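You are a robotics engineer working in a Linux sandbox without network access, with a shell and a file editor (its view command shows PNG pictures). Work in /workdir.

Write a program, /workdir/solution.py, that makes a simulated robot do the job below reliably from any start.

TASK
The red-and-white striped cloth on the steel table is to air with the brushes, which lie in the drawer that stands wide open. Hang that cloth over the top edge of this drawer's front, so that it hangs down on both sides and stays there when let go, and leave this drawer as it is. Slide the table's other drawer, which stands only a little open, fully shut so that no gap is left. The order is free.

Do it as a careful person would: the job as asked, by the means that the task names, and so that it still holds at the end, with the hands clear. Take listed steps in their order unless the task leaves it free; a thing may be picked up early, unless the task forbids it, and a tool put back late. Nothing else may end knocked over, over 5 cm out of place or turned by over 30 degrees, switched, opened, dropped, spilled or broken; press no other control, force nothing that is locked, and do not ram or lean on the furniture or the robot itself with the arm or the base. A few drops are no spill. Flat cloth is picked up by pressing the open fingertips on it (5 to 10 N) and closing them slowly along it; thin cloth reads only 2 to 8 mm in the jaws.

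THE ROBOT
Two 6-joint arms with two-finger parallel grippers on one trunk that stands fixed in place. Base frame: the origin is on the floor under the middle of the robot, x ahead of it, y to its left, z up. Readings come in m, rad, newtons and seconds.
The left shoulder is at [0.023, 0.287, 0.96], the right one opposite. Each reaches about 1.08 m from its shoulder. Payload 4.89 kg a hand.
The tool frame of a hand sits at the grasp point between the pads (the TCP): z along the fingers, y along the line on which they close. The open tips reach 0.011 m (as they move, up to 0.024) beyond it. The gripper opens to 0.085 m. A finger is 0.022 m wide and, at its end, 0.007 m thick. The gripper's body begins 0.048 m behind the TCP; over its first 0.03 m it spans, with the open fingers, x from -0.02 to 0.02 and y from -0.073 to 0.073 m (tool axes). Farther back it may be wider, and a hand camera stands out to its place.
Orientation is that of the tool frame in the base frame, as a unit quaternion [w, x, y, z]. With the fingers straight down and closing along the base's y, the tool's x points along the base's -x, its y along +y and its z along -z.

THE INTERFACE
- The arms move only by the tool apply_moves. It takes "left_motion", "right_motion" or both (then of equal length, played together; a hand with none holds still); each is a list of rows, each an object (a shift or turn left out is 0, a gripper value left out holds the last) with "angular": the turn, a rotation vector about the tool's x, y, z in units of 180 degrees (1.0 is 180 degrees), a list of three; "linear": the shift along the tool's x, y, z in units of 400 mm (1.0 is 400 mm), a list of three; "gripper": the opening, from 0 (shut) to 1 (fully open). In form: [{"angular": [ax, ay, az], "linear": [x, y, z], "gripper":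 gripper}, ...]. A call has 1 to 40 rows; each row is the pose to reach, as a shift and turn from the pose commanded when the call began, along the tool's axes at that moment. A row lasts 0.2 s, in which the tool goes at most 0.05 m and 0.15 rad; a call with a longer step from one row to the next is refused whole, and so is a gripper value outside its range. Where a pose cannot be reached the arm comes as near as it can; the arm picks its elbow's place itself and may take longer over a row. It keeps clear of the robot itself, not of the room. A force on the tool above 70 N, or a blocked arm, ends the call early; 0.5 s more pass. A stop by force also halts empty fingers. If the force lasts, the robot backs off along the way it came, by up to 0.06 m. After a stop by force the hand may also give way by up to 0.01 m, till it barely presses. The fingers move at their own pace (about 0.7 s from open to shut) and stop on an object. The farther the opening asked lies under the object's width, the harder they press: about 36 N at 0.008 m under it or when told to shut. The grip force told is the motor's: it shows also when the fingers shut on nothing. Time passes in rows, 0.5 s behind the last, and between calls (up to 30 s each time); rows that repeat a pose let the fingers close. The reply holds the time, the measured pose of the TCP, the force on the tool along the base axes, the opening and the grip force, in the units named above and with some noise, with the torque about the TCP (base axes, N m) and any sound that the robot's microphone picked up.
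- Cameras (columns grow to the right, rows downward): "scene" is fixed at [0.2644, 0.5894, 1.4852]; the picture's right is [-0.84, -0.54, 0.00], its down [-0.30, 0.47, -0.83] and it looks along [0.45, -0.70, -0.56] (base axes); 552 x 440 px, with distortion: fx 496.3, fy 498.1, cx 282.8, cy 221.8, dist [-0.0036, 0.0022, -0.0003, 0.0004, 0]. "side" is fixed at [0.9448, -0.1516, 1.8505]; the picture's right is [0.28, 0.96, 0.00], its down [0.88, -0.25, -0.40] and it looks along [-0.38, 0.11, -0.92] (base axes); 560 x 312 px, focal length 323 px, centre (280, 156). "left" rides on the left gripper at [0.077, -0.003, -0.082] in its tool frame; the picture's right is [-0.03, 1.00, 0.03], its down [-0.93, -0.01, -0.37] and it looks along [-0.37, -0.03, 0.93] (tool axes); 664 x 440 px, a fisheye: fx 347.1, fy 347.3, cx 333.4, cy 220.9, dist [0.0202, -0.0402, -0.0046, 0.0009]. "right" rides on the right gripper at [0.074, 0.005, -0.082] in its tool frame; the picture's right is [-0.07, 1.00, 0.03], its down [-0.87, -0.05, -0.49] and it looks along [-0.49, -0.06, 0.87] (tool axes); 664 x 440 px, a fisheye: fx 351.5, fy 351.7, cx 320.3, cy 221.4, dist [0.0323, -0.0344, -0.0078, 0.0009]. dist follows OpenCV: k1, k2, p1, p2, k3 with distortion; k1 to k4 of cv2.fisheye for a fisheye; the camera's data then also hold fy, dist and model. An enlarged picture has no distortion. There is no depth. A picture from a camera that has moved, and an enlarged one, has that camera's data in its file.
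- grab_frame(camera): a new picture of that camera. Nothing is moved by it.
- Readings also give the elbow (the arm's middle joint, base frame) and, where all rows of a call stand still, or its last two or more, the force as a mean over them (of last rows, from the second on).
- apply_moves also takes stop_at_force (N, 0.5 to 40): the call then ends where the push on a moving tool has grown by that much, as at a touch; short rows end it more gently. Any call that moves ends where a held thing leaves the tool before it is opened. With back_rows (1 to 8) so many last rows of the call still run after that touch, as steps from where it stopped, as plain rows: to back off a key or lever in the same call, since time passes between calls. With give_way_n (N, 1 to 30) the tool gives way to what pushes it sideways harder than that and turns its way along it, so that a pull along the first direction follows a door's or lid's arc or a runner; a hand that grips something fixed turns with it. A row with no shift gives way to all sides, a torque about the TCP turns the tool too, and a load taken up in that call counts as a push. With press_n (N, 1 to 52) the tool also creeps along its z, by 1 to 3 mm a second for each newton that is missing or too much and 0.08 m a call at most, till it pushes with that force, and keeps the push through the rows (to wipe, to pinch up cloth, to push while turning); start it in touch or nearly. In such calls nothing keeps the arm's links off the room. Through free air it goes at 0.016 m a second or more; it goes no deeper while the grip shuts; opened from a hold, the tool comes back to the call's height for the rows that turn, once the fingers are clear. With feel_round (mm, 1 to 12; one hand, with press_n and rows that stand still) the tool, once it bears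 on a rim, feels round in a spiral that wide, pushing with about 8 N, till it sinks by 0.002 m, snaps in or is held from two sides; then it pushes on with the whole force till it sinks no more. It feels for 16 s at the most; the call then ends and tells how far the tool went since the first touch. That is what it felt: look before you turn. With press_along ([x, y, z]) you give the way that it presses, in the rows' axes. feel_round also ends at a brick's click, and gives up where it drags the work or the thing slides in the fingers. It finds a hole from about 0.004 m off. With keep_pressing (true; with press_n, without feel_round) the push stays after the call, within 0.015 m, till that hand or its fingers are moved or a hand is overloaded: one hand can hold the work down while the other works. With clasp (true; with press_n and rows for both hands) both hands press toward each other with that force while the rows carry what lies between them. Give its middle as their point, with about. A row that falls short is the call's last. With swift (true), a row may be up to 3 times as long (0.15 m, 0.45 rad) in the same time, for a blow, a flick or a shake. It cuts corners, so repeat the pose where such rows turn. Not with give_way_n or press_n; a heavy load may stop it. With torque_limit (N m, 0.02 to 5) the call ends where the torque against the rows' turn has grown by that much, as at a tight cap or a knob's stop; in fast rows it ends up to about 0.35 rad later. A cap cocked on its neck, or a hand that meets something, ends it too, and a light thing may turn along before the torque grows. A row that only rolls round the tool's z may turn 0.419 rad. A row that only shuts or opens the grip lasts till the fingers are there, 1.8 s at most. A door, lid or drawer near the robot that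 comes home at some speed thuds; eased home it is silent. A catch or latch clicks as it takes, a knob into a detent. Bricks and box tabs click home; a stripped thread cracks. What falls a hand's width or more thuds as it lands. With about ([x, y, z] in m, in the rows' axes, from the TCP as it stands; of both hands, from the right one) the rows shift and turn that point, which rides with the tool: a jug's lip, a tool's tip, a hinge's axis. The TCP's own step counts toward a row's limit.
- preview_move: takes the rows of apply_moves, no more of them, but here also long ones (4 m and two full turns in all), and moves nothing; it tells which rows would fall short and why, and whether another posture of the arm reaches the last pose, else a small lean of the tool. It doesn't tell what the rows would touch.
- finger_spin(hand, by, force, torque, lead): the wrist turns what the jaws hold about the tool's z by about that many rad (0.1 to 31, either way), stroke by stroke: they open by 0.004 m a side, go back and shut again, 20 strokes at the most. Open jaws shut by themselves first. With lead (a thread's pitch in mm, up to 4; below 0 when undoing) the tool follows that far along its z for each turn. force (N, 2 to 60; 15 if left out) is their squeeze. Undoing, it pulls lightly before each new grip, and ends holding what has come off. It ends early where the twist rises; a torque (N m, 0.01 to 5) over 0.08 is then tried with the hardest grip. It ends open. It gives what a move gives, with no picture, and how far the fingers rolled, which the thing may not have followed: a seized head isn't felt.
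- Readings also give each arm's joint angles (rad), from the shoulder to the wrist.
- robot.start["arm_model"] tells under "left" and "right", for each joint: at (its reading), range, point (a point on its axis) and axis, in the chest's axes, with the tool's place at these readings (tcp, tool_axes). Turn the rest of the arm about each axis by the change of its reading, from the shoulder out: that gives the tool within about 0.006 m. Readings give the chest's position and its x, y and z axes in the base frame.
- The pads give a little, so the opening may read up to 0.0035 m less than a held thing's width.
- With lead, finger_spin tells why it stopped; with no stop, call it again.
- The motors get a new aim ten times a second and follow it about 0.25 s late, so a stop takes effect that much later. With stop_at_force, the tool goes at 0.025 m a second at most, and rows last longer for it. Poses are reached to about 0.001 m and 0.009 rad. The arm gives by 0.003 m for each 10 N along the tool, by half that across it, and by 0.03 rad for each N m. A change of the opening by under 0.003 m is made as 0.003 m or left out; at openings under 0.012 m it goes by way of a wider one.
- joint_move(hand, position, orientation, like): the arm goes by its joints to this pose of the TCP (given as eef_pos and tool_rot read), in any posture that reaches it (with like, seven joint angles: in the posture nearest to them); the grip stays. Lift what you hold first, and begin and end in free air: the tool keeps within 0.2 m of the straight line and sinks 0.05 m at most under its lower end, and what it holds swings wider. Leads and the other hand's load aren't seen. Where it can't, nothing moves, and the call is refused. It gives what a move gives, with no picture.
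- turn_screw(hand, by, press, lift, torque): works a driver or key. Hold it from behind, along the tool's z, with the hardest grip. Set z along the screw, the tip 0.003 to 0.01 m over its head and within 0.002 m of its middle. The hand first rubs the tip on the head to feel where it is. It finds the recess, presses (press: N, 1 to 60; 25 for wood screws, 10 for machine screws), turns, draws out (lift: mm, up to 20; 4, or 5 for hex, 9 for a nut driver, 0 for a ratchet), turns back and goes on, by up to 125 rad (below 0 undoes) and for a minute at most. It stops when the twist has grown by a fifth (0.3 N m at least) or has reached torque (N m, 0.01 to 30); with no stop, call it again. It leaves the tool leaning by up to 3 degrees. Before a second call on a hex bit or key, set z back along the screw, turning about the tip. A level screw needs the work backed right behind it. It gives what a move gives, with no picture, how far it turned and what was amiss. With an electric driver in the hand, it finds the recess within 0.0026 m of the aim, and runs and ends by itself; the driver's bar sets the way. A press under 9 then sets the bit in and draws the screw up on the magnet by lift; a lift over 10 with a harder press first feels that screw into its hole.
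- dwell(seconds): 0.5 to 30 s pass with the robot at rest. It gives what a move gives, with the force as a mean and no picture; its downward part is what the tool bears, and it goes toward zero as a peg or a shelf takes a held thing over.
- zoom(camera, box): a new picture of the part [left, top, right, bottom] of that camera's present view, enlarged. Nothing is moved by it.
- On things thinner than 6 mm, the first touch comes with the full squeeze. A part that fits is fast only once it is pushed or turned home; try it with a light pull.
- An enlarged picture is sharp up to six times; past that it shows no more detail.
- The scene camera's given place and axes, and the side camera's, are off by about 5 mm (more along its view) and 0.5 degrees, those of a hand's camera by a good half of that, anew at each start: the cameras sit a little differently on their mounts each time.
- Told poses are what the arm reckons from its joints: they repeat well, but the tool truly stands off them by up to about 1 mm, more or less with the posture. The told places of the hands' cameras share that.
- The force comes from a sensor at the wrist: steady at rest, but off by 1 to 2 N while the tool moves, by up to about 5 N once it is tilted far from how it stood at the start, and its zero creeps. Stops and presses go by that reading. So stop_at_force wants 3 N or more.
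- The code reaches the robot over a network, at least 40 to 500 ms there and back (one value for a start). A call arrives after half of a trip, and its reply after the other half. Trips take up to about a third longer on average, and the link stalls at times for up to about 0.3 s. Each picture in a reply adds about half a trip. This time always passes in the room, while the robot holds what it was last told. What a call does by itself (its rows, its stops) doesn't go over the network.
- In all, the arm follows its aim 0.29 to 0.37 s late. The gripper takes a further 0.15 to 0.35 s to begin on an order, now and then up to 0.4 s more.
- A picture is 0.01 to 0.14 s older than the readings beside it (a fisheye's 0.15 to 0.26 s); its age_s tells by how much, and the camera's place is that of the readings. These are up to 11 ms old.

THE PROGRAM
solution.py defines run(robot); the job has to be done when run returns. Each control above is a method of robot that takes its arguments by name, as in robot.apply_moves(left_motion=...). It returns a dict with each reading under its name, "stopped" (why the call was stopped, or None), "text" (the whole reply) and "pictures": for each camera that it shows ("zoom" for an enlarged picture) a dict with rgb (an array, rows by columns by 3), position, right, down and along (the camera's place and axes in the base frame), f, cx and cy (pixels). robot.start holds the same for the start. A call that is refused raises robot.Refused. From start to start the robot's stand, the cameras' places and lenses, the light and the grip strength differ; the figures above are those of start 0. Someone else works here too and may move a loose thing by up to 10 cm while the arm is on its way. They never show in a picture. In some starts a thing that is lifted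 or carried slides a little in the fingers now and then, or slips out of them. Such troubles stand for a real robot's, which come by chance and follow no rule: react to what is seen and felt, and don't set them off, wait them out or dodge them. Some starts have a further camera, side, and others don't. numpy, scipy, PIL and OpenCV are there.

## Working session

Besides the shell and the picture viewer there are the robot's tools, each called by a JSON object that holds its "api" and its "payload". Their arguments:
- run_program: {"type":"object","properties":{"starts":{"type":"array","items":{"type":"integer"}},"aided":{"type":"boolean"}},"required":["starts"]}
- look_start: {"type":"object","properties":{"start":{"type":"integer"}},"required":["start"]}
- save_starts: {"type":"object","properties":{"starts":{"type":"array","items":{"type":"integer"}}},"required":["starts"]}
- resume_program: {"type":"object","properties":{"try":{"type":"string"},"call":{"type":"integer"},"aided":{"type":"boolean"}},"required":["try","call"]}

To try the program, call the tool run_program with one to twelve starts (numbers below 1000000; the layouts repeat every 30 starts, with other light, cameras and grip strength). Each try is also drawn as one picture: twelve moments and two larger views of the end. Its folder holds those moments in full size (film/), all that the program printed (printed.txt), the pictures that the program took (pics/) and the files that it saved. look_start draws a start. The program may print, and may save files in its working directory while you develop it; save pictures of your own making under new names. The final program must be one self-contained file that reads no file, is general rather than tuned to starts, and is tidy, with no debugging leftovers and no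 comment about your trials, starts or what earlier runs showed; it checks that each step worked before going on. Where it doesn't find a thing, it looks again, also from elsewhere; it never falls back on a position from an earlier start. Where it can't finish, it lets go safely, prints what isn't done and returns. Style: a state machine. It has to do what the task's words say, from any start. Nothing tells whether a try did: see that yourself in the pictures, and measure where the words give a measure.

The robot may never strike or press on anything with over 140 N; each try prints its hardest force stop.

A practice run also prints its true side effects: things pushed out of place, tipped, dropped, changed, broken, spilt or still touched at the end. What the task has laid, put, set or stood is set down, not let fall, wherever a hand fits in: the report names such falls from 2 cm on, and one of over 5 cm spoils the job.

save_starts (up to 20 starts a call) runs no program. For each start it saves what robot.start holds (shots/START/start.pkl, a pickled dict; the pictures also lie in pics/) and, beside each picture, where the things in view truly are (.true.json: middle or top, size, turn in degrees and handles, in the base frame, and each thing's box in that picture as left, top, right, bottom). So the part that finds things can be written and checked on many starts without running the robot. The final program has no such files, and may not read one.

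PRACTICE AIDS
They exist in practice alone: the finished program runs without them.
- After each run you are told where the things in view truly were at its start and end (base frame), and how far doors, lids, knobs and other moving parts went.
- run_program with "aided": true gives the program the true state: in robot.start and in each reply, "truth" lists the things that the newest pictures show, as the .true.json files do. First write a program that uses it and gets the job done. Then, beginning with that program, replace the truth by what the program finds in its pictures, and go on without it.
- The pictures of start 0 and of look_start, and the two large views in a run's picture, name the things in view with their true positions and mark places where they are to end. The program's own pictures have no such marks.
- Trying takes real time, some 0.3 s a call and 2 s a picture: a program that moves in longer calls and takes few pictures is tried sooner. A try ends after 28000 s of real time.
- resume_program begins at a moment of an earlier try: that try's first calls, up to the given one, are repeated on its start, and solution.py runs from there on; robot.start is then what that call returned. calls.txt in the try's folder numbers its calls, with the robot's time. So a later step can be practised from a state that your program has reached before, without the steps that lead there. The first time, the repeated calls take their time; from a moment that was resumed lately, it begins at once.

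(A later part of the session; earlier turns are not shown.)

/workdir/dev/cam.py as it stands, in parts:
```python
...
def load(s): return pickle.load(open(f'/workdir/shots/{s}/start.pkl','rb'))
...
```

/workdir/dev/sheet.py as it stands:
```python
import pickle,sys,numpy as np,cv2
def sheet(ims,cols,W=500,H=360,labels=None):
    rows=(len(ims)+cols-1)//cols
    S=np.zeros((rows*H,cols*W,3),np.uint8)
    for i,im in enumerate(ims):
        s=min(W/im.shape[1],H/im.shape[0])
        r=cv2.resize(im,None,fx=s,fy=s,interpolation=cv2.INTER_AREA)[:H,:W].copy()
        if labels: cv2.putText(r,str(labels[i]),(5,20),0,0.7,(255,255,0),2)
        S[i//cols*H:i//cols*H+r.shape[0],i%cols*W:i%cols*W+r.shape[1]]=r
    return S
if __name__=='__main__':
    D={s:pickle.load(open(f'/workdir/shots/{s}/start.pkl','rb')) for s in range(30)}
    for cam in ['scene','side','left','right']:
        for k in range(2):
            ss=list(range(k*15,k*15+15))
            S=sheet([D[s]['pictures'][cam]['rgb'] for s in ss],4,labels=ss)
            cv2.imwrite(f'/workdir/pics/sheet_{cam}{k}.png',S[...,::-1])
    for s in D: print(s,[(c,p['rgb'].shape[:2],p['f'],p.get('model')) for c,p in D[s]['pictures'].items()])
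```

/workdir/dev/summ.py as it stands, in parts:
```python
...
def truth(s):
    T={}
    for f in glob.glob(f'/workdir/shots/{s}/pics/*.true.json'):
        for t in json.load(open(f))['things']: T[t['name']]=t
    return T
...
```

View /workdir/pics/section.png

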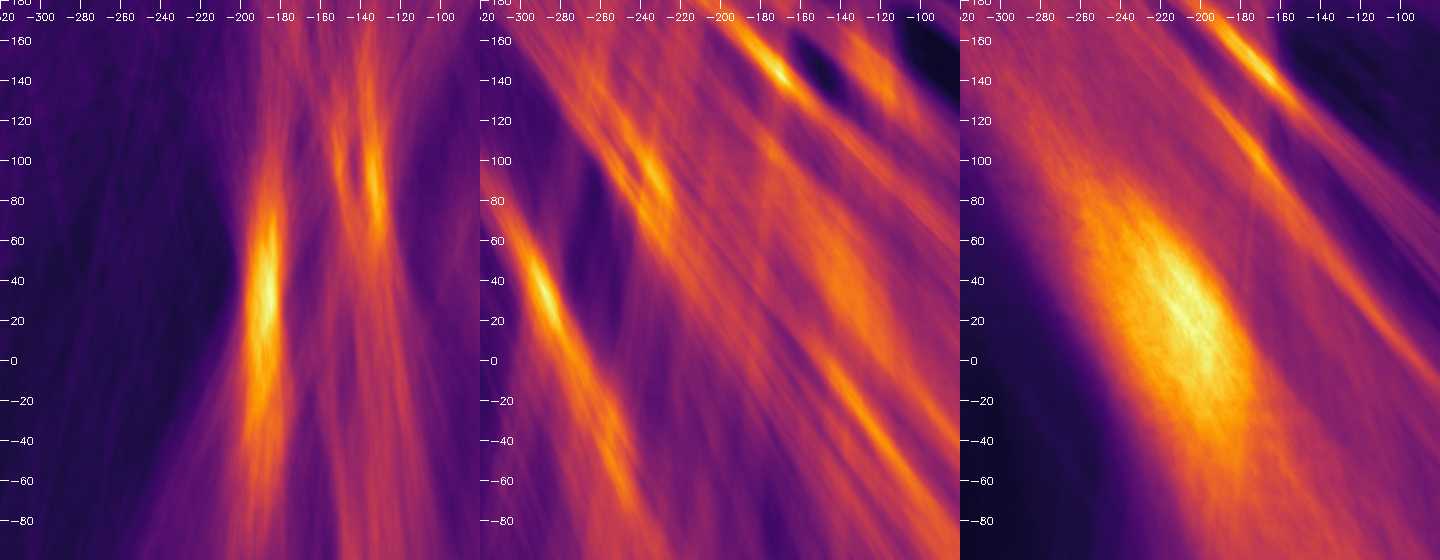

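```bash
cd /workdir && cat > dev/lib.py <<'E'
import numpy as np, cv2, pickle
from scipy.spatial.transform import Rotation as Rot
def Rz(a): return Rot.from_rotvec([0,0,a]).as_matrix()
def hand_axes(yaw,lean=0.0,roll=0.0):
    return Rz(yaw)@Rot.from_rotvec([0,np.pi-lean,0]).as_matrix()@Rz(roll)
class Bot:
    def __init__(s,robot):
        s.r=robot;s.last=robot.start;s.truth={}
        s.note(robot.start)
    def note(s,rep):
        if 'left_eef_pos' in rep: s.last=rep
        tr=rep.get('truth')
        if tr:
            for t in (tr['things'] if isinstance(tr,dict) else tr): s.truth[t['name']]=t
        return rep
    def pose(s,h):
        q=s.last[h+'_tool_rot'];return np.array(s.last[h+'_eef_pos']),Rot.from_quat([q[1],q[2],q[3],q[0]]).as_matrix()
    def rows(s,h,way,step=0.04,turn=0.13,grip=None):
        p0,R0=s.pose(h);p,R=p0,R0;out=[]
        for q,Q in way:
            q=np.array(q,float);Q=R if Q is None else Q
            w=Rot.from_matrix(R.T@Q).as_rotvec()
            n=int(max(1,np.ceil(np.linalg.norm(q-p)/step),np.ceil(np.linalg.norm(w)/turn)))
            for i in range(1,n+1):
                pi=p+(q-p)*i/n;Ri=R@Rot.from_rotvec(w*i/n).as_matrix()
                row={'linear':(R0.T@(pi-p0)/0.4).tolist(),'angular':(Rot.from_matrix(R0.T@Ri).as_rotvec()/np.pi).tolist()}
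                if grip is not None: row['gripper']=grip
                out.append(row)
            p,R=q,Q
        return out
    def go(s,h,way,step=0.04,turn=0.13,grip=None,**kw):
        rows=s.rows(h,way,step,turn,grip)
        return s.raw(h,rows,**kw)
    def raw(s,h,rows,**kw):
        rep=s.note(s.r.apply_moves(**{h+'_motion':rows},**kw))
        print(f"t={rep['t']:.1f}",h,len(rows),rep[h+'_eef_pos'],'F',rep[h+'_contact_force'],'op',rep[h+'_opening'],rep[h+'_finger_force'],'stop',rep['stopped'],list(rep['pictures']),[ (k,v) for k,v in rep.items() if k not in s.r.start and k!='truth'])
        return rep
    def pic(s,c):
        return s.note(s.r.grab_frame(camera=c))['pictures'][c]
def frame_from_truth(T):
    a,b=T['brush drawer'],T['towel drawer']
    d=np.array(a['centre'])-np.array(b['centre'])
    du=-(a['now']-b['now'])
    yaw=np.arctan2(d[1],d[0])-np.arctan2(0.5,du)
    u=np.array([np.cos(yaw),np.sin(yaw),0]);v=np.array([-u[1],u[0],0])
    o=(np.array(a['centre'])+u*a['now']+np.array(b['centre'])+u*b['now']+0.5*v)/2
    o[2]=(o[2]+a['handles'][0][2]-0.0353)/2
    return o-0.17*u+[0,0,0.146],yaw,a['now']
E
cat > dev/e1.py <<'E'
def run(robot):
    b=Bot(robot)
    o,yaw,now=frame_from_truth(b.truth);R=Rz(yaw);W=lambda *p:o+R@np.array(p)
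    c=b.truth['glass cloth'];C=np.array(c['corners']);cen=np.array(c['centre'])
    near=C[np.argsort(C@R[:,0])[:2]].mean(0);ax=(cen-near);ax[2]=0;ax/=np.linalg.norm(ax)
    cy=np.arctan2(ax[1],ax[0])
    # towel drawer
    Q=hand_axes(yaw,0.9)
    print(robot.preview_move(right_motion=b.rows('right',[(W(-0.13,-0.5+0.13,-0.11),Q),(W(0.4,-0.5+0.13,-0.11),Q)])))
    b.go('right',[(W(-0.22,-0.5+0.13,0.05),Q),(W(-0.13,-0.5+0.13,-0.11),Q)],grip=0.0)
    b.pic('right')
    r=b.go('right',[(W(-0.03,-0.5+0.13,-0.11),Q)],step=0.005,stop_at_force=40)
    print(r['text'])
    r=b.go('right',[(W(0.03,-0.5+0.13,-0.11),Q)],step=0.003,stop_at_force=15)
    print(r['text'])
    b.pic('right');b.pic('scene');print(b.truth['towel drawer'])
    b.go('right',[(W(-0.13,-0.5+0.13,-0.11),Q),(W(-0.2,-0.45,0.15),hand_axes(yaw+1.2,0.8))],grip=1)
    g=near+ax*0.03;g[2]=o[2]
    Q=hand_axes(cy,0.25)
    b.go('left',[(g+[0,0,0.12],Q)],grip=0.7)
    b.pic('left')
    b.go('left',[(g+[0,0,0.04],Q)])
    b.go('left',[(g+[0,0,0.0],Q)],step=0.003,stop_at_force=4)
    r=b.raw('left',[{}]*3+[{'gripper':float(x)} for x in np.linspace(0.7,0,15)]+[{}]*3,press_n=7)
    print(r['text'])
    b.pic('left');b.pic('right')
    b.go('left',[(g+[0,0,0.10],Q)],step=0.015)
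    b.pic('left');b.pic('right');print(b.truth['glass cloth'])
    b.go('left',[(g+[-0.02,0,0.29],Q)],step=0.02)
    b.pic('left');b.pic('right');b.pic('scene');print(b.truth['glass cloth'])
E
cat dev/lib.py dev/e1.py > solution.py
```

```text
(no output)
```

{"api": "run_program", "payload": {"starts": [3], "aided": true}}

```text
start 3: the program ran to its end; ended at 43 s after 22 calls; force stops 0; side effects: glass cloth is still touched; picture: runs/004_start3/film.png
truly, at the start (base frame, m): towel drawer middle [0.778, -0.395, 0.749], slid to 0.1 (shut 0.0, open 0.336); glass cloth middle [0.923, 0.097, 0.898], its own corners [[0.802, 0.184, 0.897], [0.802, 0.178, 0.899], [1.058, 0.13, 0.899], [1.06, 0.133, 0.897]], 56% lying open; brush drawer middle [0.593, 0.123, 0.749], slid to 0.33 (shut 0.0, open 0.336); scrubbing brush middle [0.572, 0.198, 0.749], turned -53.0 degrees
truly, at the end (base frame, m): towel drawer middle [0.878, -0.404, 0.749], slid to 0.0 (shut 0.0, open 0.336); glass cloth middle [0.828, 0.108, 1.053], its own corners [[0.766, 0.153, 0.991], [0.776, 0.136, 1.119], [0.833, 0.128, 0.972], [0.838, 0.077, 0.903]], 21% lying open; glass cloth middle [0.952, 0.325, 0.898], its own corners [[0.821, 0.395, 0.897], [0.822, 0.388, 0.899], [1.082, 0.377, 0.899], [1.083, 0.38, 0.897]], 56% lying open; tea towel middle [0.887, -0.426, 0.897], its own corners [[0.73, -0.257, 0.897], [0.72, -0.562, 0.897], [1.027, -0.584, 0.897], [1.037, -0.279, 0.897]], 100% lying open
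truly, parts that move: towel drawer slides from 0 (shut) to 336 (open) mm: 100 at the start, -0 to 100 on the way, 0 at the end; brush drawer slides from 0 (shut) to 336 (open) mm: 330 at the start, 330 to 330 on the way, 330 at the end
206] F [-0.9, 0.3, 1.5] op 0.0591 0.2 stop stopped in row 8 (left hand): the force on the tool changed by as much as was asked; the commanded pose now lies on the row's line, as far along as the tool got [] [("left joints allow a turn about the tool's z of", [2.967, -2.967]), ('stopped in row 8 (left hand)', "the force on the tool changed by as much as was asked; the commanded pose now lies on the row's line, as far along as the tool got")]
t=34.1 left 21 [0.8238, 0.114, 0.925] F [-1.0, -0.8, 6.6] op 0.0023 36.8 stop None [] [('left_mean force', [-1.01, -0.48, 7.18]), ('right_mean force', [-0.87, -0.09, 0.25]), ("left joints allow a turn about the tool's z of", [2.967, -2.967])]
t: 34.1
left_eef_pos: [0.8238, 0.114, 0.925]
left_tool_rot: [0.127, 0.083, 0.988, -0.013]
left_contact_force: [-1.0, -0.8, 6.6]
left_mean force: [-1.01, -0.48, 7.18]
left_ft_torque: [-0.08, -0.17, -0.01]
left_opening: 0.0023
left_finger_force: 36.8
left_joint angles: [0.22, 0.744, 0.0, 1.189, 2.189, 1.578, 0.051]
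left_elbow: [0.339, 0.35, 1.2729]
right_eef_pos: [0.512, -0.3214, 1.0438]
right_tool_rot: [0.332, -0.487, 0.782, 0.202]
right_contact_force: [-0.8, 0.0, 0.2]
right_mean force: [-0.87, -0.09, 0.25]
right_ft_torque: [0.03, -0.07, -0.11]
right_opening: 0.0851
right_finger_force: 0.0
right_joint angles: [-0.511, -0.253, 0.0, 2.229, 1.93, 0.773, -1.644]
right_elbow: [-0.0291, -0.362, 1.3721]
left joints allow a turn about the tool's z of: [2.967, -2.967]
chest position: [-0.0002, 0.0002, 0.9599]
chest axes: [[1.0, 0.0, 0.0002], [0.0, 1.0, 0.0001], [-0.0002, -0.0001, 1.0]]
t=37.2 left 5 [0.8229, 0.1137, 0.9897] F [-0.7, 0.1, -1.1] op 0.0023 36.5 stop None [] [("left joints allow a turn about the tool's z of", [2.967, -2.967])]
{'name': 'glass cloth', 'centre': [0.952, 0.325, 0.898], 'corners': [[1.082, 0.251, 0.897], [1.083, 0.38, 0.897], [0.821, 0.395, 0.897], [0.822, 0.263, 0.897]], 'top_z': 0.905, 'own_corners': [[0.821, 0.395, 0.897], [0.822, 0.388, 0.899], [1.082, 0.377, 0.899], [1.083, 0.38, 0.897]], 'lies_open': 0.56}
t=41.3 left 10 [0.8028, 0.1145, 1.1857] F [-0.3, 0.3, -1.0] op 0.0023 36.8 stop None [] [("left joints allow a turn about the tool's z of", [2.967, -2.967])]
{'name': 'glass cloth', 'centre': [0.952, 0.325, 0.898], 'corners': [[1.082, 0.251, 0.897], [1.083, 0.38, 0.897], [0.821, 0.395, 0.897], [0.822, 0.263, 0.897]], 'top_z': 0.905, 'own_corners': [[0.821, 0.395, 0.897], [0.822, 0.388, 0.899], [1.082, 0.377, 0.899], [1.083, 0.38, 0.897]], 'lies_open': 0.56}
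```

View /workdir/runs/004_start3/film.png

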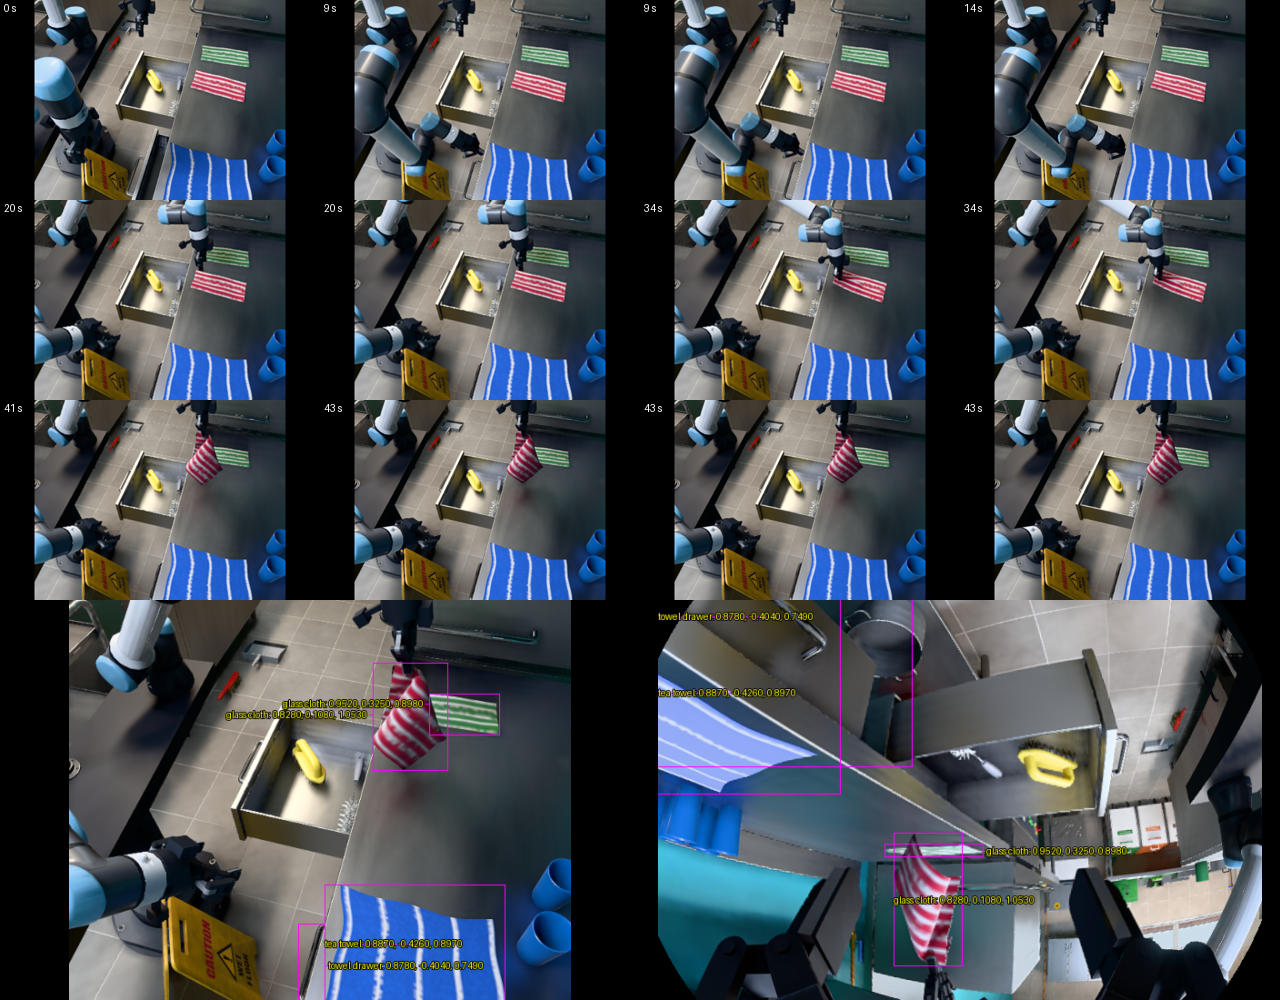

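```bash
cd /workdir/runs/004_start3; ls . pics film; grep -v -E '^(left_|right_|chest)' printed.txt | cut -c1-420 | head -24; head -c 600 calls.txt
```

```text
.:
calls.txt
film
film.png
pics
printed.txt
solution.py

film:
00_0s.png
01_9s.png
02_9s.png
03_14s.png
04_20s.png
05_20s.png
06_34s.png
07_34s.png
08_41s.png
09_43s.png
10_43s.png
11_43s.png

pics:
000_left.json
000_left.png
000_right.json
000_right.png
000_scene.json
000_scene.png
000_side.json
000_side.png
003_right.json
003_right.png
007_right.json
007_right.png
008_scene.json
008_scene.png
012_left.json
012_left.png
017_left.json
017_left.png
018_right.json
018_right.png
020_left.json
020_left.png
021_right.json
021_right.png
024_left.json
024_left.png
025_right.json
025_right.png
026_scene.json
026_scene.png
{'stopped': None, 'text': 'every row is in reach', 'every row is in reach': '', 'truth': [{'name': 'towel drawer', 'centre': [0.778, -0.395, 0.749], 'handles': [[0.591, -0.378, 0.784]], 'moves': 'slides', 'axis': [-1.0, 0.09, 0.0], 'now': 0.1, 'shut_open': [0.0, 0.336]}, {'name': 'glass cloth', 'centre': [0.923, 0.097, 0.898], 'corners': [[1.06, 0.133, 0.897], [0.802, 0.184, 0.897], [0.785, 0.054, 0.897], [1.04, 0.00
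t=3.8 right 13 [0.5905, -0.2473, 0.7847] F [-1.8, -2.5, -1.0] op 0.0 30.1 stop None [] [("right joints allow a turn about the tool's z of", [2.793, -3.142])]
t=9.5 right 20 [0.6869, -0.2561, 0.785] F [-11.7, -0.7, -0.7] op 0.0 27.2 stop None [] [("right joints allow a turn about the tool's z of", [2.793, -3.142])]
t: 9.5
right joints allow a turn about the tool's z of: [2.793, -3.142]
t=12.9 right 22 [0.7141, -0.2588, 0.7853] F [-3.6, -1.9, -0.9] op 0.0 29.5 stop stopped in row 13 (right hand): the force on the tool changed by as much as was asked; the commanded pose now lies on the row's line, as far along as the tool got [] [("right joints allow a turn about the tool's z of", [2.793, -3.142]), ('heard', 'thud'), ('stopped in row 13 (right hand)', "the force on the tool changed by as much as was 
t: 12.9
right joints allow a turn about the tool's z of: [2.793, -3.142]
heard: thud
stopped in row 13 (right hand): the force on the tool changed by as much as was asked; the commanded pose now lies on the row's line, as far along as the tool got
{'name': 'towel drawer', 'centre': [0.878, -0.404, 0.749], 'handles': [[0.69, -0.387, 0.784]], 'moves': 'slides', 'axis': [-1.0, 0.09, 0.0], 'now': -0.0, 'shut_open': [0.0, 0.336]}
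t=17.9 right 14 [0.5124, -0.3213, 1.0445] F [-0.5, -0.3, -0.1] op 0.0851 0.0 stop None [] [("right joints allow a turn about the tool's z of", [4.712, -1.396])]
t=20.5 left 8 [0.8227, 0.1142, 1.0149] F [-1.0, 0.3, -0.1] op 0.0591 0.0 stop None [] [("left joints allow a turn about the tool's z of", [2.967, -2.967])]
t=22.6 left 3 [0.8238, 0.1132, 0.9347] F [0.4, 0.7, -0.1] op 0.0591 0.0 stop None [] [("left joints allow a turn about the tool's z of", [2.967, -2.967])]
t=25.0 left 14 [0.8233, 0.1135, 0.9206] F [-0.9, 0.3, 1.5] op 0.0591 0.2 stop stopped in row 8 (left hand): the force on the tool changed by as much as was asked; the commanded pose now lies on the row's line, as far along as the tool got [] [("left joints allow a turn about the tool's z of", [2.967, -2.967]), ('stopped in row 8 (left hand)', "the force on the tool changed by as much as was asked; the commanded pose 
t=34.1 left 21 [0.8238, 0.114, 0.925] F [-1.0, -0.8, 6.6] op 0.0023 36.8 stop None [] [('left_mean force', [-1.01, -0.48, 7.18]), ('right_mean force', [-0.87, -0.09, 0.25]), ("left joints allow a turn about the tool's z of", [2.967, -2.967])]
t: 34.1
left joints allow a turn about the tool's z of: [2.967, -2.967]
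t=37.2 left 5 [0.8229, 0.1137, 0.9897] F [-0.7, 0.1, -1.1] op 0.0023 36.5 stop None [] [("left joints allow a turn about the tool's z of", [2.967, -2.967])]
{'name': 'glass cloth', 'centre': [0.952, 0.325, 0.898], 'corners': [[1.082, 0.251, 0.897], [1.083, 0.38, 0.897], [0.821, 0.395, 0.897], [0.822, 0.263, 0.897]], 'top_z': 0.905, 'own_corners': [[0.821, 0.395, 0.897], [0.822, 0.388, 0.899], [1.082, 0.377, 0.899], [1.083, 0.38, 0.897]], 'lies_open': 0.56}
t=41.3 left 10 [0.8028, 0.1145, 1.1857] F [-0.3, 0.3, -1.0] op 0.0023 36.8 stop None [] [("left joints allow a turn about the tool's z of", [2.967, -2.967])]
{'name': 'glass cloth', 'centre': [0.952, 0.325, 0.898], 'corners': [[1.082, 0.251, 0.897], [1.083, 0.38, 0.897], [0.821, 0.395, 0.897], [0.822, 0.263, 0.897]], 'top_z': 0.905, 'own_corners': [[0.821, 0.395, 0.897], [0.822, 0.388, 0.899], [1.082, 0.377, 0.899], [1.083, 0.38, 0.897]], 'lies_open': 0.56}
1 0.2 s preview_move
2 3.8 s apply_moves
3 4.2 s grab_frame
4 9.5 s apply_moves
5 12.9 s apply_moves
6 13.3 s grab_frame
7 13.9 s grab_frame
8 17.9 s apply_moves
9 20.5 s apply_moves
10 20.8 s grab_frame
11 22.6 s apply_moves
12 25.0 s apply_moves
13 34.1 s apply_moves
14 34.4 s grab_frame
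15 35.0 s grab_frame
16 37.2 s apply_moves
17 37.6 s grab_frame
18 38.1 s grab_frame
19 41.3 s apply_moves
20 41.7 s grab_frame
21 42.2 s grab_frame
22 42.8 s grab_frame
```

```bash
cd /workdir && cat > dev/mont.py <<'E'
import sys,cv2,glob
sys.path.insert(0,'/workdir/dev')
from sheet import sheet
cols=int(sys.argv[1]);W=int(sys.argv[2]);fs=sys.argv[3:]
S=sheet([cv2.imread(f) for f in fs],cols,W,int(W*0.665),labels=[f.split('/')[-3][-9:]+'/'+f.split('/')[-1][:-4] for f in fs])
cv2.imwrite('/workdir/pics/m.png',S)
E
sed -i 's/(5,20),0,0.7,(255,255,0),2/(5,14),0,0.45,(255,255,0),1/' dev/sheet.py
R=runs/004_start3/pics; python3 dev/mont.py 3 480 $R/012_left.png $R/017_left.png $R/020_left.png $R/024_left.png $R/003_right.png $R/007_right.png
```

```text
(no output)
```

View /workdir/pics/m.png

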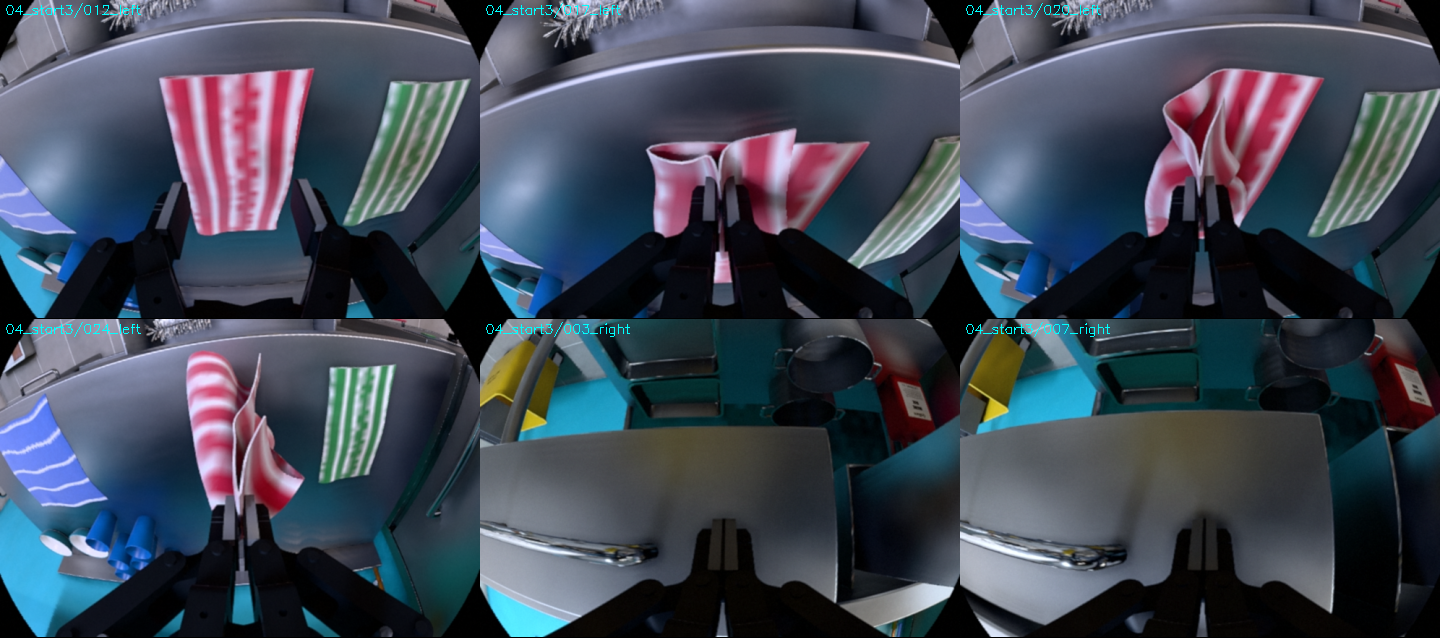

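```bash
cd /workdir && python3 - <<'E'
s=open('dev/lib.py').read()
s=s.replace("s.truth[t['name']]=t","""
                if t['name']=='glass cloth':
                    s.truth.setdefault('all',[]).append(t)
                    if hasattr(s,'green') and np.linalg.norm(np.array(t['centre'])-s.green)<0.04: continue
                s.truth[t['name']]=t""")
s=s.replace("""        s.note(robot.start)
""","""        s.note(robot.start)
        o,yaw,now=frame_from_truth(s.truth);s.green=o+Rz(yaw)@[0.18,0.233,0];s.note(robot.start);s.o=o;s.R=Rz(yaw)
""")
a=s.index('        print(f"t=');b=s.index('        return rep',a)
s=s[:a]+'''        print(f"t={rep['t']:.1f}",h,len(rows),np.round((rep[h+'_eef_pos']-s.o)@s.R,4),'F',rep[h+'_contact_force'],'op',rep[h+'_opening'],rep.get('heard',''),(rep['stopped'] or '')[:70])\n'''+s[b:]
open('dev/lib.py','w').write(s)
E
cat > dev/build.py <<'E'
import sys,pickle
K={tuple(pickle.load(open(f'/workdir/shots/{s}/start.pkl','rb'))['left_eef_pos']):s for s in range(30)}
open('/workdir/solution.py','w').write(open('/workdir/dev/lib.py').read()+f'KEY={K!r}\n'+'def which(robot): return min(KEY.items(),key=lambda kv:np.linalg.norm(np.array(kv[0])-robot.start["left_eef_pos"]))[1]\n'+open(sys.argv[1]).read())
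E
cat > dev/e2.py <<'E'
# along, lateral, roll, opening, lean, press
VAR={3:(0.03,0,0,0.085,0.2,9),14:(0.02,-0.04,0,0.085,0.2,7),23:(0.02,0,np.pi/2,0.07,0,7),29:(0.05,0,np.pi/2,0.07,0,7)}
def run(robot):
    b=Bot(robot);al,lat,roll,op,lean,press=VAR[which(robot)]
    o,yaw,now=frame_from_truth(b.truth);R=Rz(yaw);W=lambda *p:o+R@np.array(p)
    c=b.truth['glass cloth'];C=np.array(c['corners']);cen=np.array(c['centre'])
    near=C[np.argsort(C@R[:,0])[:2]].mean(0);ax=(cen-near);ax[2]=0;ax/=np.linalg.norm(ax);sd=np.array([-ax[1],ax[0],0])
    cy=np.arctan2(ax[1],ax[0]);ue=0.029-now;ze=-0.056;v=-0.06
    def rep(tag):
        c=b.truth['glass cloth'];f=lambda P:np.round((np.array(P)-W(ue,0,ze))@R,3).tolist()
        print(tag,'cen',f(c['centre']),'own',f(c['own_corners']),c['lies_open'],'top',round(c['top_z']-o[2]-ze,3))
    b.go('right',[(W(ue+0.05,-0.42,0.12),hand_axes(yaw+1.5,0.75))],grip=1)
    g=near+ax*al+sd*lat;g[2]=o[2]
    Q=hand_axes(cy,lean,roll)
    b.go('left',[(g+[0,0,0.12],Q),(g+[0,0,0.035],Q)],grip=op/0.085)
    b.go('left',[(g+[0,0,0.0],Q)],step=0.003,stop_at_force=4)
    r=b.raw('left',[{}]*3+[{'gripper':float(x)} for x in np.linspace(op/0.085,0,15)]+[{}]*3,press_n=press)
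    b.pic('left')
    Q=hand_axes(yaw,0,roll)
    b.go('left',[(g+[0,0,0.12],None),(W(-0.03,v,0.20),Q),(W(ue+0.07,v,0.2),Q)],step=0.02)
    b.pic('right');b.pic('scene');rep('hang')
    r0=0.135
    arc=[(W(ue-r0*np.sin(a),v,ze+r0*np.cos(a)),Q) for a in np.radians(np.arange(0,136,15))]
    b.go('left',[(W(ue+0.06,v,ze+r0),Q)]+arc,step=0.015)
    b.pic('right');b.pic('scene');rep('held')
    b.raw('left',[{'gripper':0.45}]*3)
    p,_=b.pose('left')
    b.go('left',[(p+R@[-0.02,0,0.03],Q),(p+R@[-0.02,0,0.2],Q),(W(ue+0.06,v,ze+0.2),hand_axes(yaw))],step=0.02)
    b.raw('left',[{'gripper':1}])
    b.pic('left');b.pic('right');b.pic('scene');rep('end')
E
python3 dev/build.py dev/e2.py
```

```text
(no output)
```

{"api": "run_program", "payload": {"starts": [3,14,23,29], "aided": true}}

```text
start 3: the program ran to its end; ended at 45 s after 17 calls; force stops 0; side effects: glass cloth on the floor; picture: runs/005_start3/film.png
truly, at the start (base frame, m): towel drawer middle [0.778, -0.395, 0.749], slid to 0.1 (shut 0.0, open 0.336); glass cloth middle [0.923, 0.097, 0.898], its own corners [[0.802, 0.184, 0.897], [0.802, 0.178, 0.899], [1.058, 0.13, 0.899], [1.06, 0.133, 0.897]], 56% lying open; brush drawer middle [0.593, 0.123, 0.749], slid to 0.33 (shut 0.0, open 0.336); scrubbing brush middle [0.572, 0.198, 0.749], turned -53.0 degrees
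truly, at the end (base frame, m): towel drawer middle [0.778, -0.395, 0.749], slid to 0.1 (shut 0.0, open 0.336); glass cloth middle [0.357, 0.075, 0.004], its own corners [[0.25, -0.037, -0.003], [0.25, 0.11, -0.003], [0.476, 0.123, -0.003], [0.449, -0.003, -0.003]], 48% lying open; brush drawer middle [0.593, 0.123, 0.749], slid to 0.33 (shut 0.0, open 0.336); scrubbing brush middle [0.572, 0.198, 0.749], turned -53.0 degrees; bottle brush middle [0.716, 0.109, 0.74], turned -90.0 degrees
truly, parts that move: towel drawer slides from 0 (shut) to 336 (open) mm: 100 at the start, 100 to 100 on the way, 100 at the end; brush drawer slides from 0 (shut) to 336 (open) mm: 330 at the start, 330 to 330 on the way, 330 at the end
t=3.5 right 13 [-0.251  -0.4194  0.1198] F [0.0, 0.9, 0.2] op 0.0851  
t=6.7 left 11 [0.0695 0.0109 0.0345] F [-0.4, 0.8, -0.4] op 0.0851  
t=9.4 left 12 [0.0705 0.0111 0.0171] F [-0.2, 0.6, 1.4] op 0.0851  stopped in row 9 (left hand): the force on the tool changed by as much
t=15.8 left 21 [0.0693 0.0104 0.0299] F [-0.7, -1.4, 9.4] op 0.0145  
t=22.3 left 24 [-0.231  -0.0594  0.1974] F [0.0, -0.5, -0.1] op 0.0145  
hang cen [0.091, -0.062, 0.123] own [[0.031, -0.052, 0.075], [0.033, -0.045, 0.214], [0.107, -0.034, 0.035], [0.089, -0.097, -0.029]] 0.19 top 0.257
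t=32.3 left 39 [-0.3965 -0.0594 -0.1512] F [-0.9, 0.1, -0.1] op 0.014  
held cen [-0.07, -0.063, -0.154] own [[-0.099, -0.137, -0.241], [-0.126, -0.048, -0.14], [-0.05, -0.002, -0.261], [-0.06, -0.11, -0.122]] 0.19 top -0.091
t=35.6 left 3 [-0.3967 -0.0593 -0.1512] F [-1.0, 0.1, 0.0] op 0.038  
t=40.8 left 21 [-0.241  -0.0599  0.1441] F [-0.3, 0.1, -0.5] op 0.038  
t=42.9 left 1 [-0.2411 -0.0598  0.144 ] F [-0.5, 0.0, -0.7] op 0.0851  
end cen [-0.09, -0.069, -0.835] own [[-0.187, -0.19, -0.842], [-0.199, -0.043, -0.842], [0.025, -0.01, -0.842], [0.009, -0.138, -0.842]] 0.48 top -0.805

start 14: the program ran to its end; ended at 42 s after 17 calls; force stops 0; side effects: glass cloth on the floor; picture: runs/005_start14/film.png
truly, at the start (base frame, m): towel drawer middle [0.835, -0.321, 0.745], slid to 0.1 (shut 0.0, open 0.336); glass cloth middle [0.929, 0.183, 0.894], its own corners [[0.801, 0.257, 0.893], [0.801, 0.251, 0.895], [1.06, 0.23, 0.895], [1.062, 0.233, 0.893]], 56% lying open; brush drawer middle [0.598, 0.176, 0.745], slid to 0.33 (shut 0.0, open 0.336); tea towel middle [0.947, -0.341, 0.893], its own corners [[0.773, -0.188, 0.893], [0.794, -0.493, 0.893], [1.102, -0.483, 0.893], [1.081, -0.179, 0.893]], 100% lying open; scrubbing brush middle [0.58, 0.239, 0.745], turned -120.0 degrees; bottle brush middle [0.729, 0.182, 0.736], turned -95.0 degrees
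truly, at the end (base frame, m): towel drawer middle [0.835, -0.321, 0.745], slid to 0.1 (shut 0.0, open 0.336); glass cloth middle [0.384, 0.104, 0.003], its own corners [[0.274, 0.144, -0.007], [0.42, 0.216, -0.004], [0.432, 0.156, -0.007], [0.372, 0.017, -0.007]], 38% lying open; brush drawer middle [0.598, 0.176, 0.745], slid to 0.33 (shut 0.0, open 0.336); scrubbing brush middle [0.58, 0.239, 0.745], turned -120.0 degrees; bottle brush middle [0.729, 0.182, 0.736], turned -95.0 degrees
truly, parts that move: towel drawer slides from 0 (shut) to 336 (open) mm: 100 at the start, 100 to 100 on the way, 100 at the end; brush drawer slides from 0 (shut) to 336 (open) mm: 330 at the start, 330 to 330 on the way, 330 at the end
t=3.4 right 13 [-0.2514 -0.4196  0.1201] F [0.9, 0.2, 2.2] op 0.0851  
t=6.5 left 11 [ 0.0573 -0.0285  0.0348] F [1.6, -0.6, -0.7] op 0.0851  
t=9.1 left 12 [ 0.0577 -0.0286  0.0159] F [1.2, -0.4, 0.4] op 0.0851  stopped in row 9 (left hand): the force on the tool changed by as much
t=16.0 left 21 [ 0.0561 -0.0289  0.029 ] F [2.3, -0.1, 6.7] op 0.0161  
t=21.9 left 23 [-0.2308 -0.0598  0.1959] F [0.7, -0.5, -0.6] op 0.0156  
hang cen [0.096, -0.06, 0.131] own [[0.02, -0.084, 0.149], [0.035, -0.041, 0.169], [0.087, -0.03, 0.011], [0.084, -0.101, -0.006]] 0.17 top 0.251
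t=31.3 left 39 [-0.3962 -0.0602 -0.1512] F [0.0, -0.2, 0.2] op 0.0152  
held cen [-0.068, -0.063, -0.219] own [[-0.162, -0.046, -0.187], [-0.12, -0.026, -0.179], [-0.024, -0.031, -0.334], [-0.074, -0.111, -0.358]] 0.19 top -0.096
t=33.9 left 3 [-0.396  -0.0603 -0.1512] F [-0.1, -0.3, 0.6] op 0.0385  
t=38.9 left 21 [-0.2404 -0.06    0.1444] F [0.2, -0.7, -0.6] op 0.0385  
t=40.8 left 1 [-0.2405 -0.06    0.1444] F [0.3, -0.7, -0.5] op 0.0851  
end cen [-0.074, -0.069, -0.832] own [[-0.183, -0.027, -0.842], [-0.036, 0.043, -0.839], [-0.025, -0.018, -0.842], [-0.087, -0.156, -0.842]] 0.38 top -0.806

start 23: the program crashed; ended at 28 s after 9 calls; force stops 0; side effects: glass cloth is still touched; picture: runs/005_start23/film.png
truly, at the start (base frame, m): towel drawer middle [0.821, -0.329, 0.748], slid to 0.1 (shut 0.0, open 0.336); glass cloth middle [0.912, 0.175, 0.897], its own corners [[0.783, 0.249, 0.896], [0.783, 0.243, 0.898], [1.043, 0.223, 0.898], [1.044, 0.226, 0.896]], 56% lying open; brush drawer middle [0.581, 0.166, 0.748], slid to 0.33 (shut 0.0, open 0.336); scrubbing brush middle [0.554, 0.235, 0.748], turned -62.0 degrees; tea towel middle [0.933, -0.349, 0.896], its own corners [[0.758, -0.197, 0.896], [0.781, -0.501, 0.896], [1.088, -0.49, 0.896], [1.066, -0.186, 0.896]], 100% lying open; bottle brush middle [0.703, 0.167, 0.739], turned -83.0 degrees
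truly, at the end (base frame, m): towel drawer middle [0.821, -0.329, 0.748], slid to 0.1 (shut 0.0, open 0.336); glass cloth middle [0.517, 0.115, 0.984], its own corners [[0.489, 0.145, 1.081], [0.477, 0.134, 1.088], [0.524, 0.189, 0.869], [0.491, 0.184, 0.867]], 9% lying open; brush drawer middle [0.581, 0.166, 0.748], slid to 0.33 (shut 0.0, open 0.336); scrubbing brush middle [0.554, 0.235, 0.748], turned -62.0 degrees; bottle brush middle [0.703, 0.167, 0.739], turned -83.0 degrees
truly, parts that move: towel drawer slides from 0 (shut) to 336 (open) mm: 100 at the start, 100 to 100 on the way, 100 at the end; brush drawer slides from 0 (shut) to 336 (open) mm: 330 at the start, 330 to 330 on the way, 330 at the end
t=3.5 right 13 [-0.2507 -0.4201  0.12  ] F [0.1, -0.8, 0.8] op 0.0852  
t=7.6 left 16 [0.0605 0.0117 0.0348] F [-0.4, 0.6, 0.0] op 0.0705  
t=10.0 left 12 [0.0609 0.0115 0.0193] F [-0.2, 0.2, 1.6] op 0.0705  stopped in row 8 (left hand): the force on the tool changed by as much
t=20.3 left 21 [0.0607 0.0118 0.027 ] F [-0.2, -0.5, 7.5] op 0.0072  
t=26.5 left 24 [-0.2303 -0.0599  0.1985] F [-0.1, 0.0, -0.2] op 0.0045  
hang cen [0.069, -0.05, 0.146] own [[0.049, -0.019, 0.243], [0.036, -0.03, 0.251], [0.061, 0.025, 0.032], [0.041, 0.022, 0.031]] 0.09 top 0.261
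Traceback (most recent call last):
  File "solution.py", line 79, in run
    b.go('left',[(W(ue+0.06,v,ze+r0),Q)]+arc,step=0.015)
    ~~~~^^^^^^^^^^^^^^^^^^^^^^^^^^^^^^^^^^^^^^^^^^^^^^^^
  File "solution.py", line 38, in go
    return s.raw(h,rows,**kw)
           ~~~~~^^^^^^^^^^^^^
  File "solution.py", line 40, in raw
    rep=s.note(s.r.apply_moves(**{h+'_motion':rows},**kw))
               ~~~~~~~~~~~~~~~^^^^^^^^^^^^^^^^^^^^^^^^^^^
Refused: the rows must be a list of 1 to 40 entries

start 29: the program ran to its end; ended at 43 s after 17 calls; force stops 0; side effects: glass cloth on the floor; picture: runs/005_start29/film.png
truly, at the start (base frame, m): towel drawer middle [0.818, -0.328, 0.75], slid to 0.1 (shut 0.0, open 0.336); glass cloth middle [0.934, 0.171, 0.898], its own corners [[0.809, 0.251, 0.898], [0.809, 0.245, 0.899], [1.067, 0.213, 0.899], [1.069, 0.215, 0.898]], 56% lying open; brush drawer middle [0.603, 0.179, 0.75], slid to 0.33 (shut 0.0, open 0.336); scrubbing brush middle [0.564, 0.248, 0.75], turned -79.0 degrees
truly, at the end (base frame, m): towel drawer middle [0.818, -0.328, 0.75], slid to 0.1 (shut 0.0, open 0.336); glass cloth middle [0.367, 0.136, 0.014], its own corners [[0.405, 0.221, -0.002], [0.416, 0.207, -0.002], [0.383, 0.175, -0.002], [0.314, 0.169, -0.002]], 21% lying open; brush drawer middle [0.607, 0.179, 0.75], slid to 0.3262 (shut 0.0, open 0.336); scrubbing brush middle [0.568, 0.248, 0.75], turned -79.0 degrees; bottle brush middle [0.73, 0.174, 0.74], turned -88.0 degrees
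truly, parts that move: towel drawer slides from 0 (shut) to 336 (open) mm: 100 at the start, 100 to 100 on the way, 100 at the end; brush drawer slides from 0 (shut) to 336 (open) mm: 330 at the start, 326.2 to 330 on the way, 326.2 at the end
t=3.4 right 13 [-0.2508 -0.4198  0.1202] F [1.7, -0.6, 0.5] op 0.0852  
t=7.4 left 16 [0.0909 0.0091 0.0352] F [0.2, 0.0, 0.4] op 0.0704  
t=9.6 left 12 [0.0906 0.0091 0.0198] F [0.4, 0.3, 1.9] op 0.0704  stopped in row 8 (left hand): the force on the tool changed by as much
t=17.0 left 21 [0.0908 0.0088 0.0286] F [-0.6, 0.7, 7.7] op 0.0109  
t=22.9 left 25 [-0.2307 -0.0602  0.1979] F [0.3, -0.2, 0.2] op 0.0044  
hang cen [0.074, -0.053, 0.161] own [[0.055, -0.0, 0.197], [0.05, -0.006, 0.209], [0.069, 0.036, 0.073], [0.073, -0.016, 0.031]] 0.12 top 0.262
t=32.0 left 40 [-0.3977 -0.0606 -0.1499] F [-4.9, 0.8, 4.5] op 0.0041  
held cen [-0.096, -0.054, -0.186] own [[-0.112, -0.001, -0.151], [-0.117, -0.007, -0.139], [-0.112, 0.033, -0.274], [-0.118, -0.017, -0.315]] 0.13 top -0.086
t=34.7 left 3 [-0.4033 -0.0602 -0.1516] F [-15.9, -0.8, -2.4] op 0.0364  
t=40.2 left 24 [-0.2291 -0.0601  0.1415] F [-0.2, 0.0, 0.2] op 0.0384  
t=42.2 left 1 [-0.2291 -0.0602  0.1416] F [-0.3, -0.1, 0.2] op 0.0852  
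end cen [-0.094, -0.05, -0.826] own [[-0.058, 0.036, -0.842], [-0.047, 0.023, -0.842], [-0.079, -0.01, -0.842], [-0.148, -0.019, -0.842]] 0.21 top -0.771
```

```bash
cd /workdir; ls runs/005_start3/pics/*.png | xargs -n1 basename | tr '\n' ' '; F=""; for s in 3 14 29; do R=runs/005_start$s/pics; L=($(ls $R/*.png | grep -v 000_)); F="$F ${L[0]} ${L[1]} ${L[2]} ${L[3]}"; done; python3 dev/mont.py 4 400 $F
```

```text
000_left.png 000_right.png 000_scene.png 000_side.png 007_left.png 010_right.png 011_scene.png 014_right.png 015_scene.png 020_left.png 021_right.png 022_scene.png 
```

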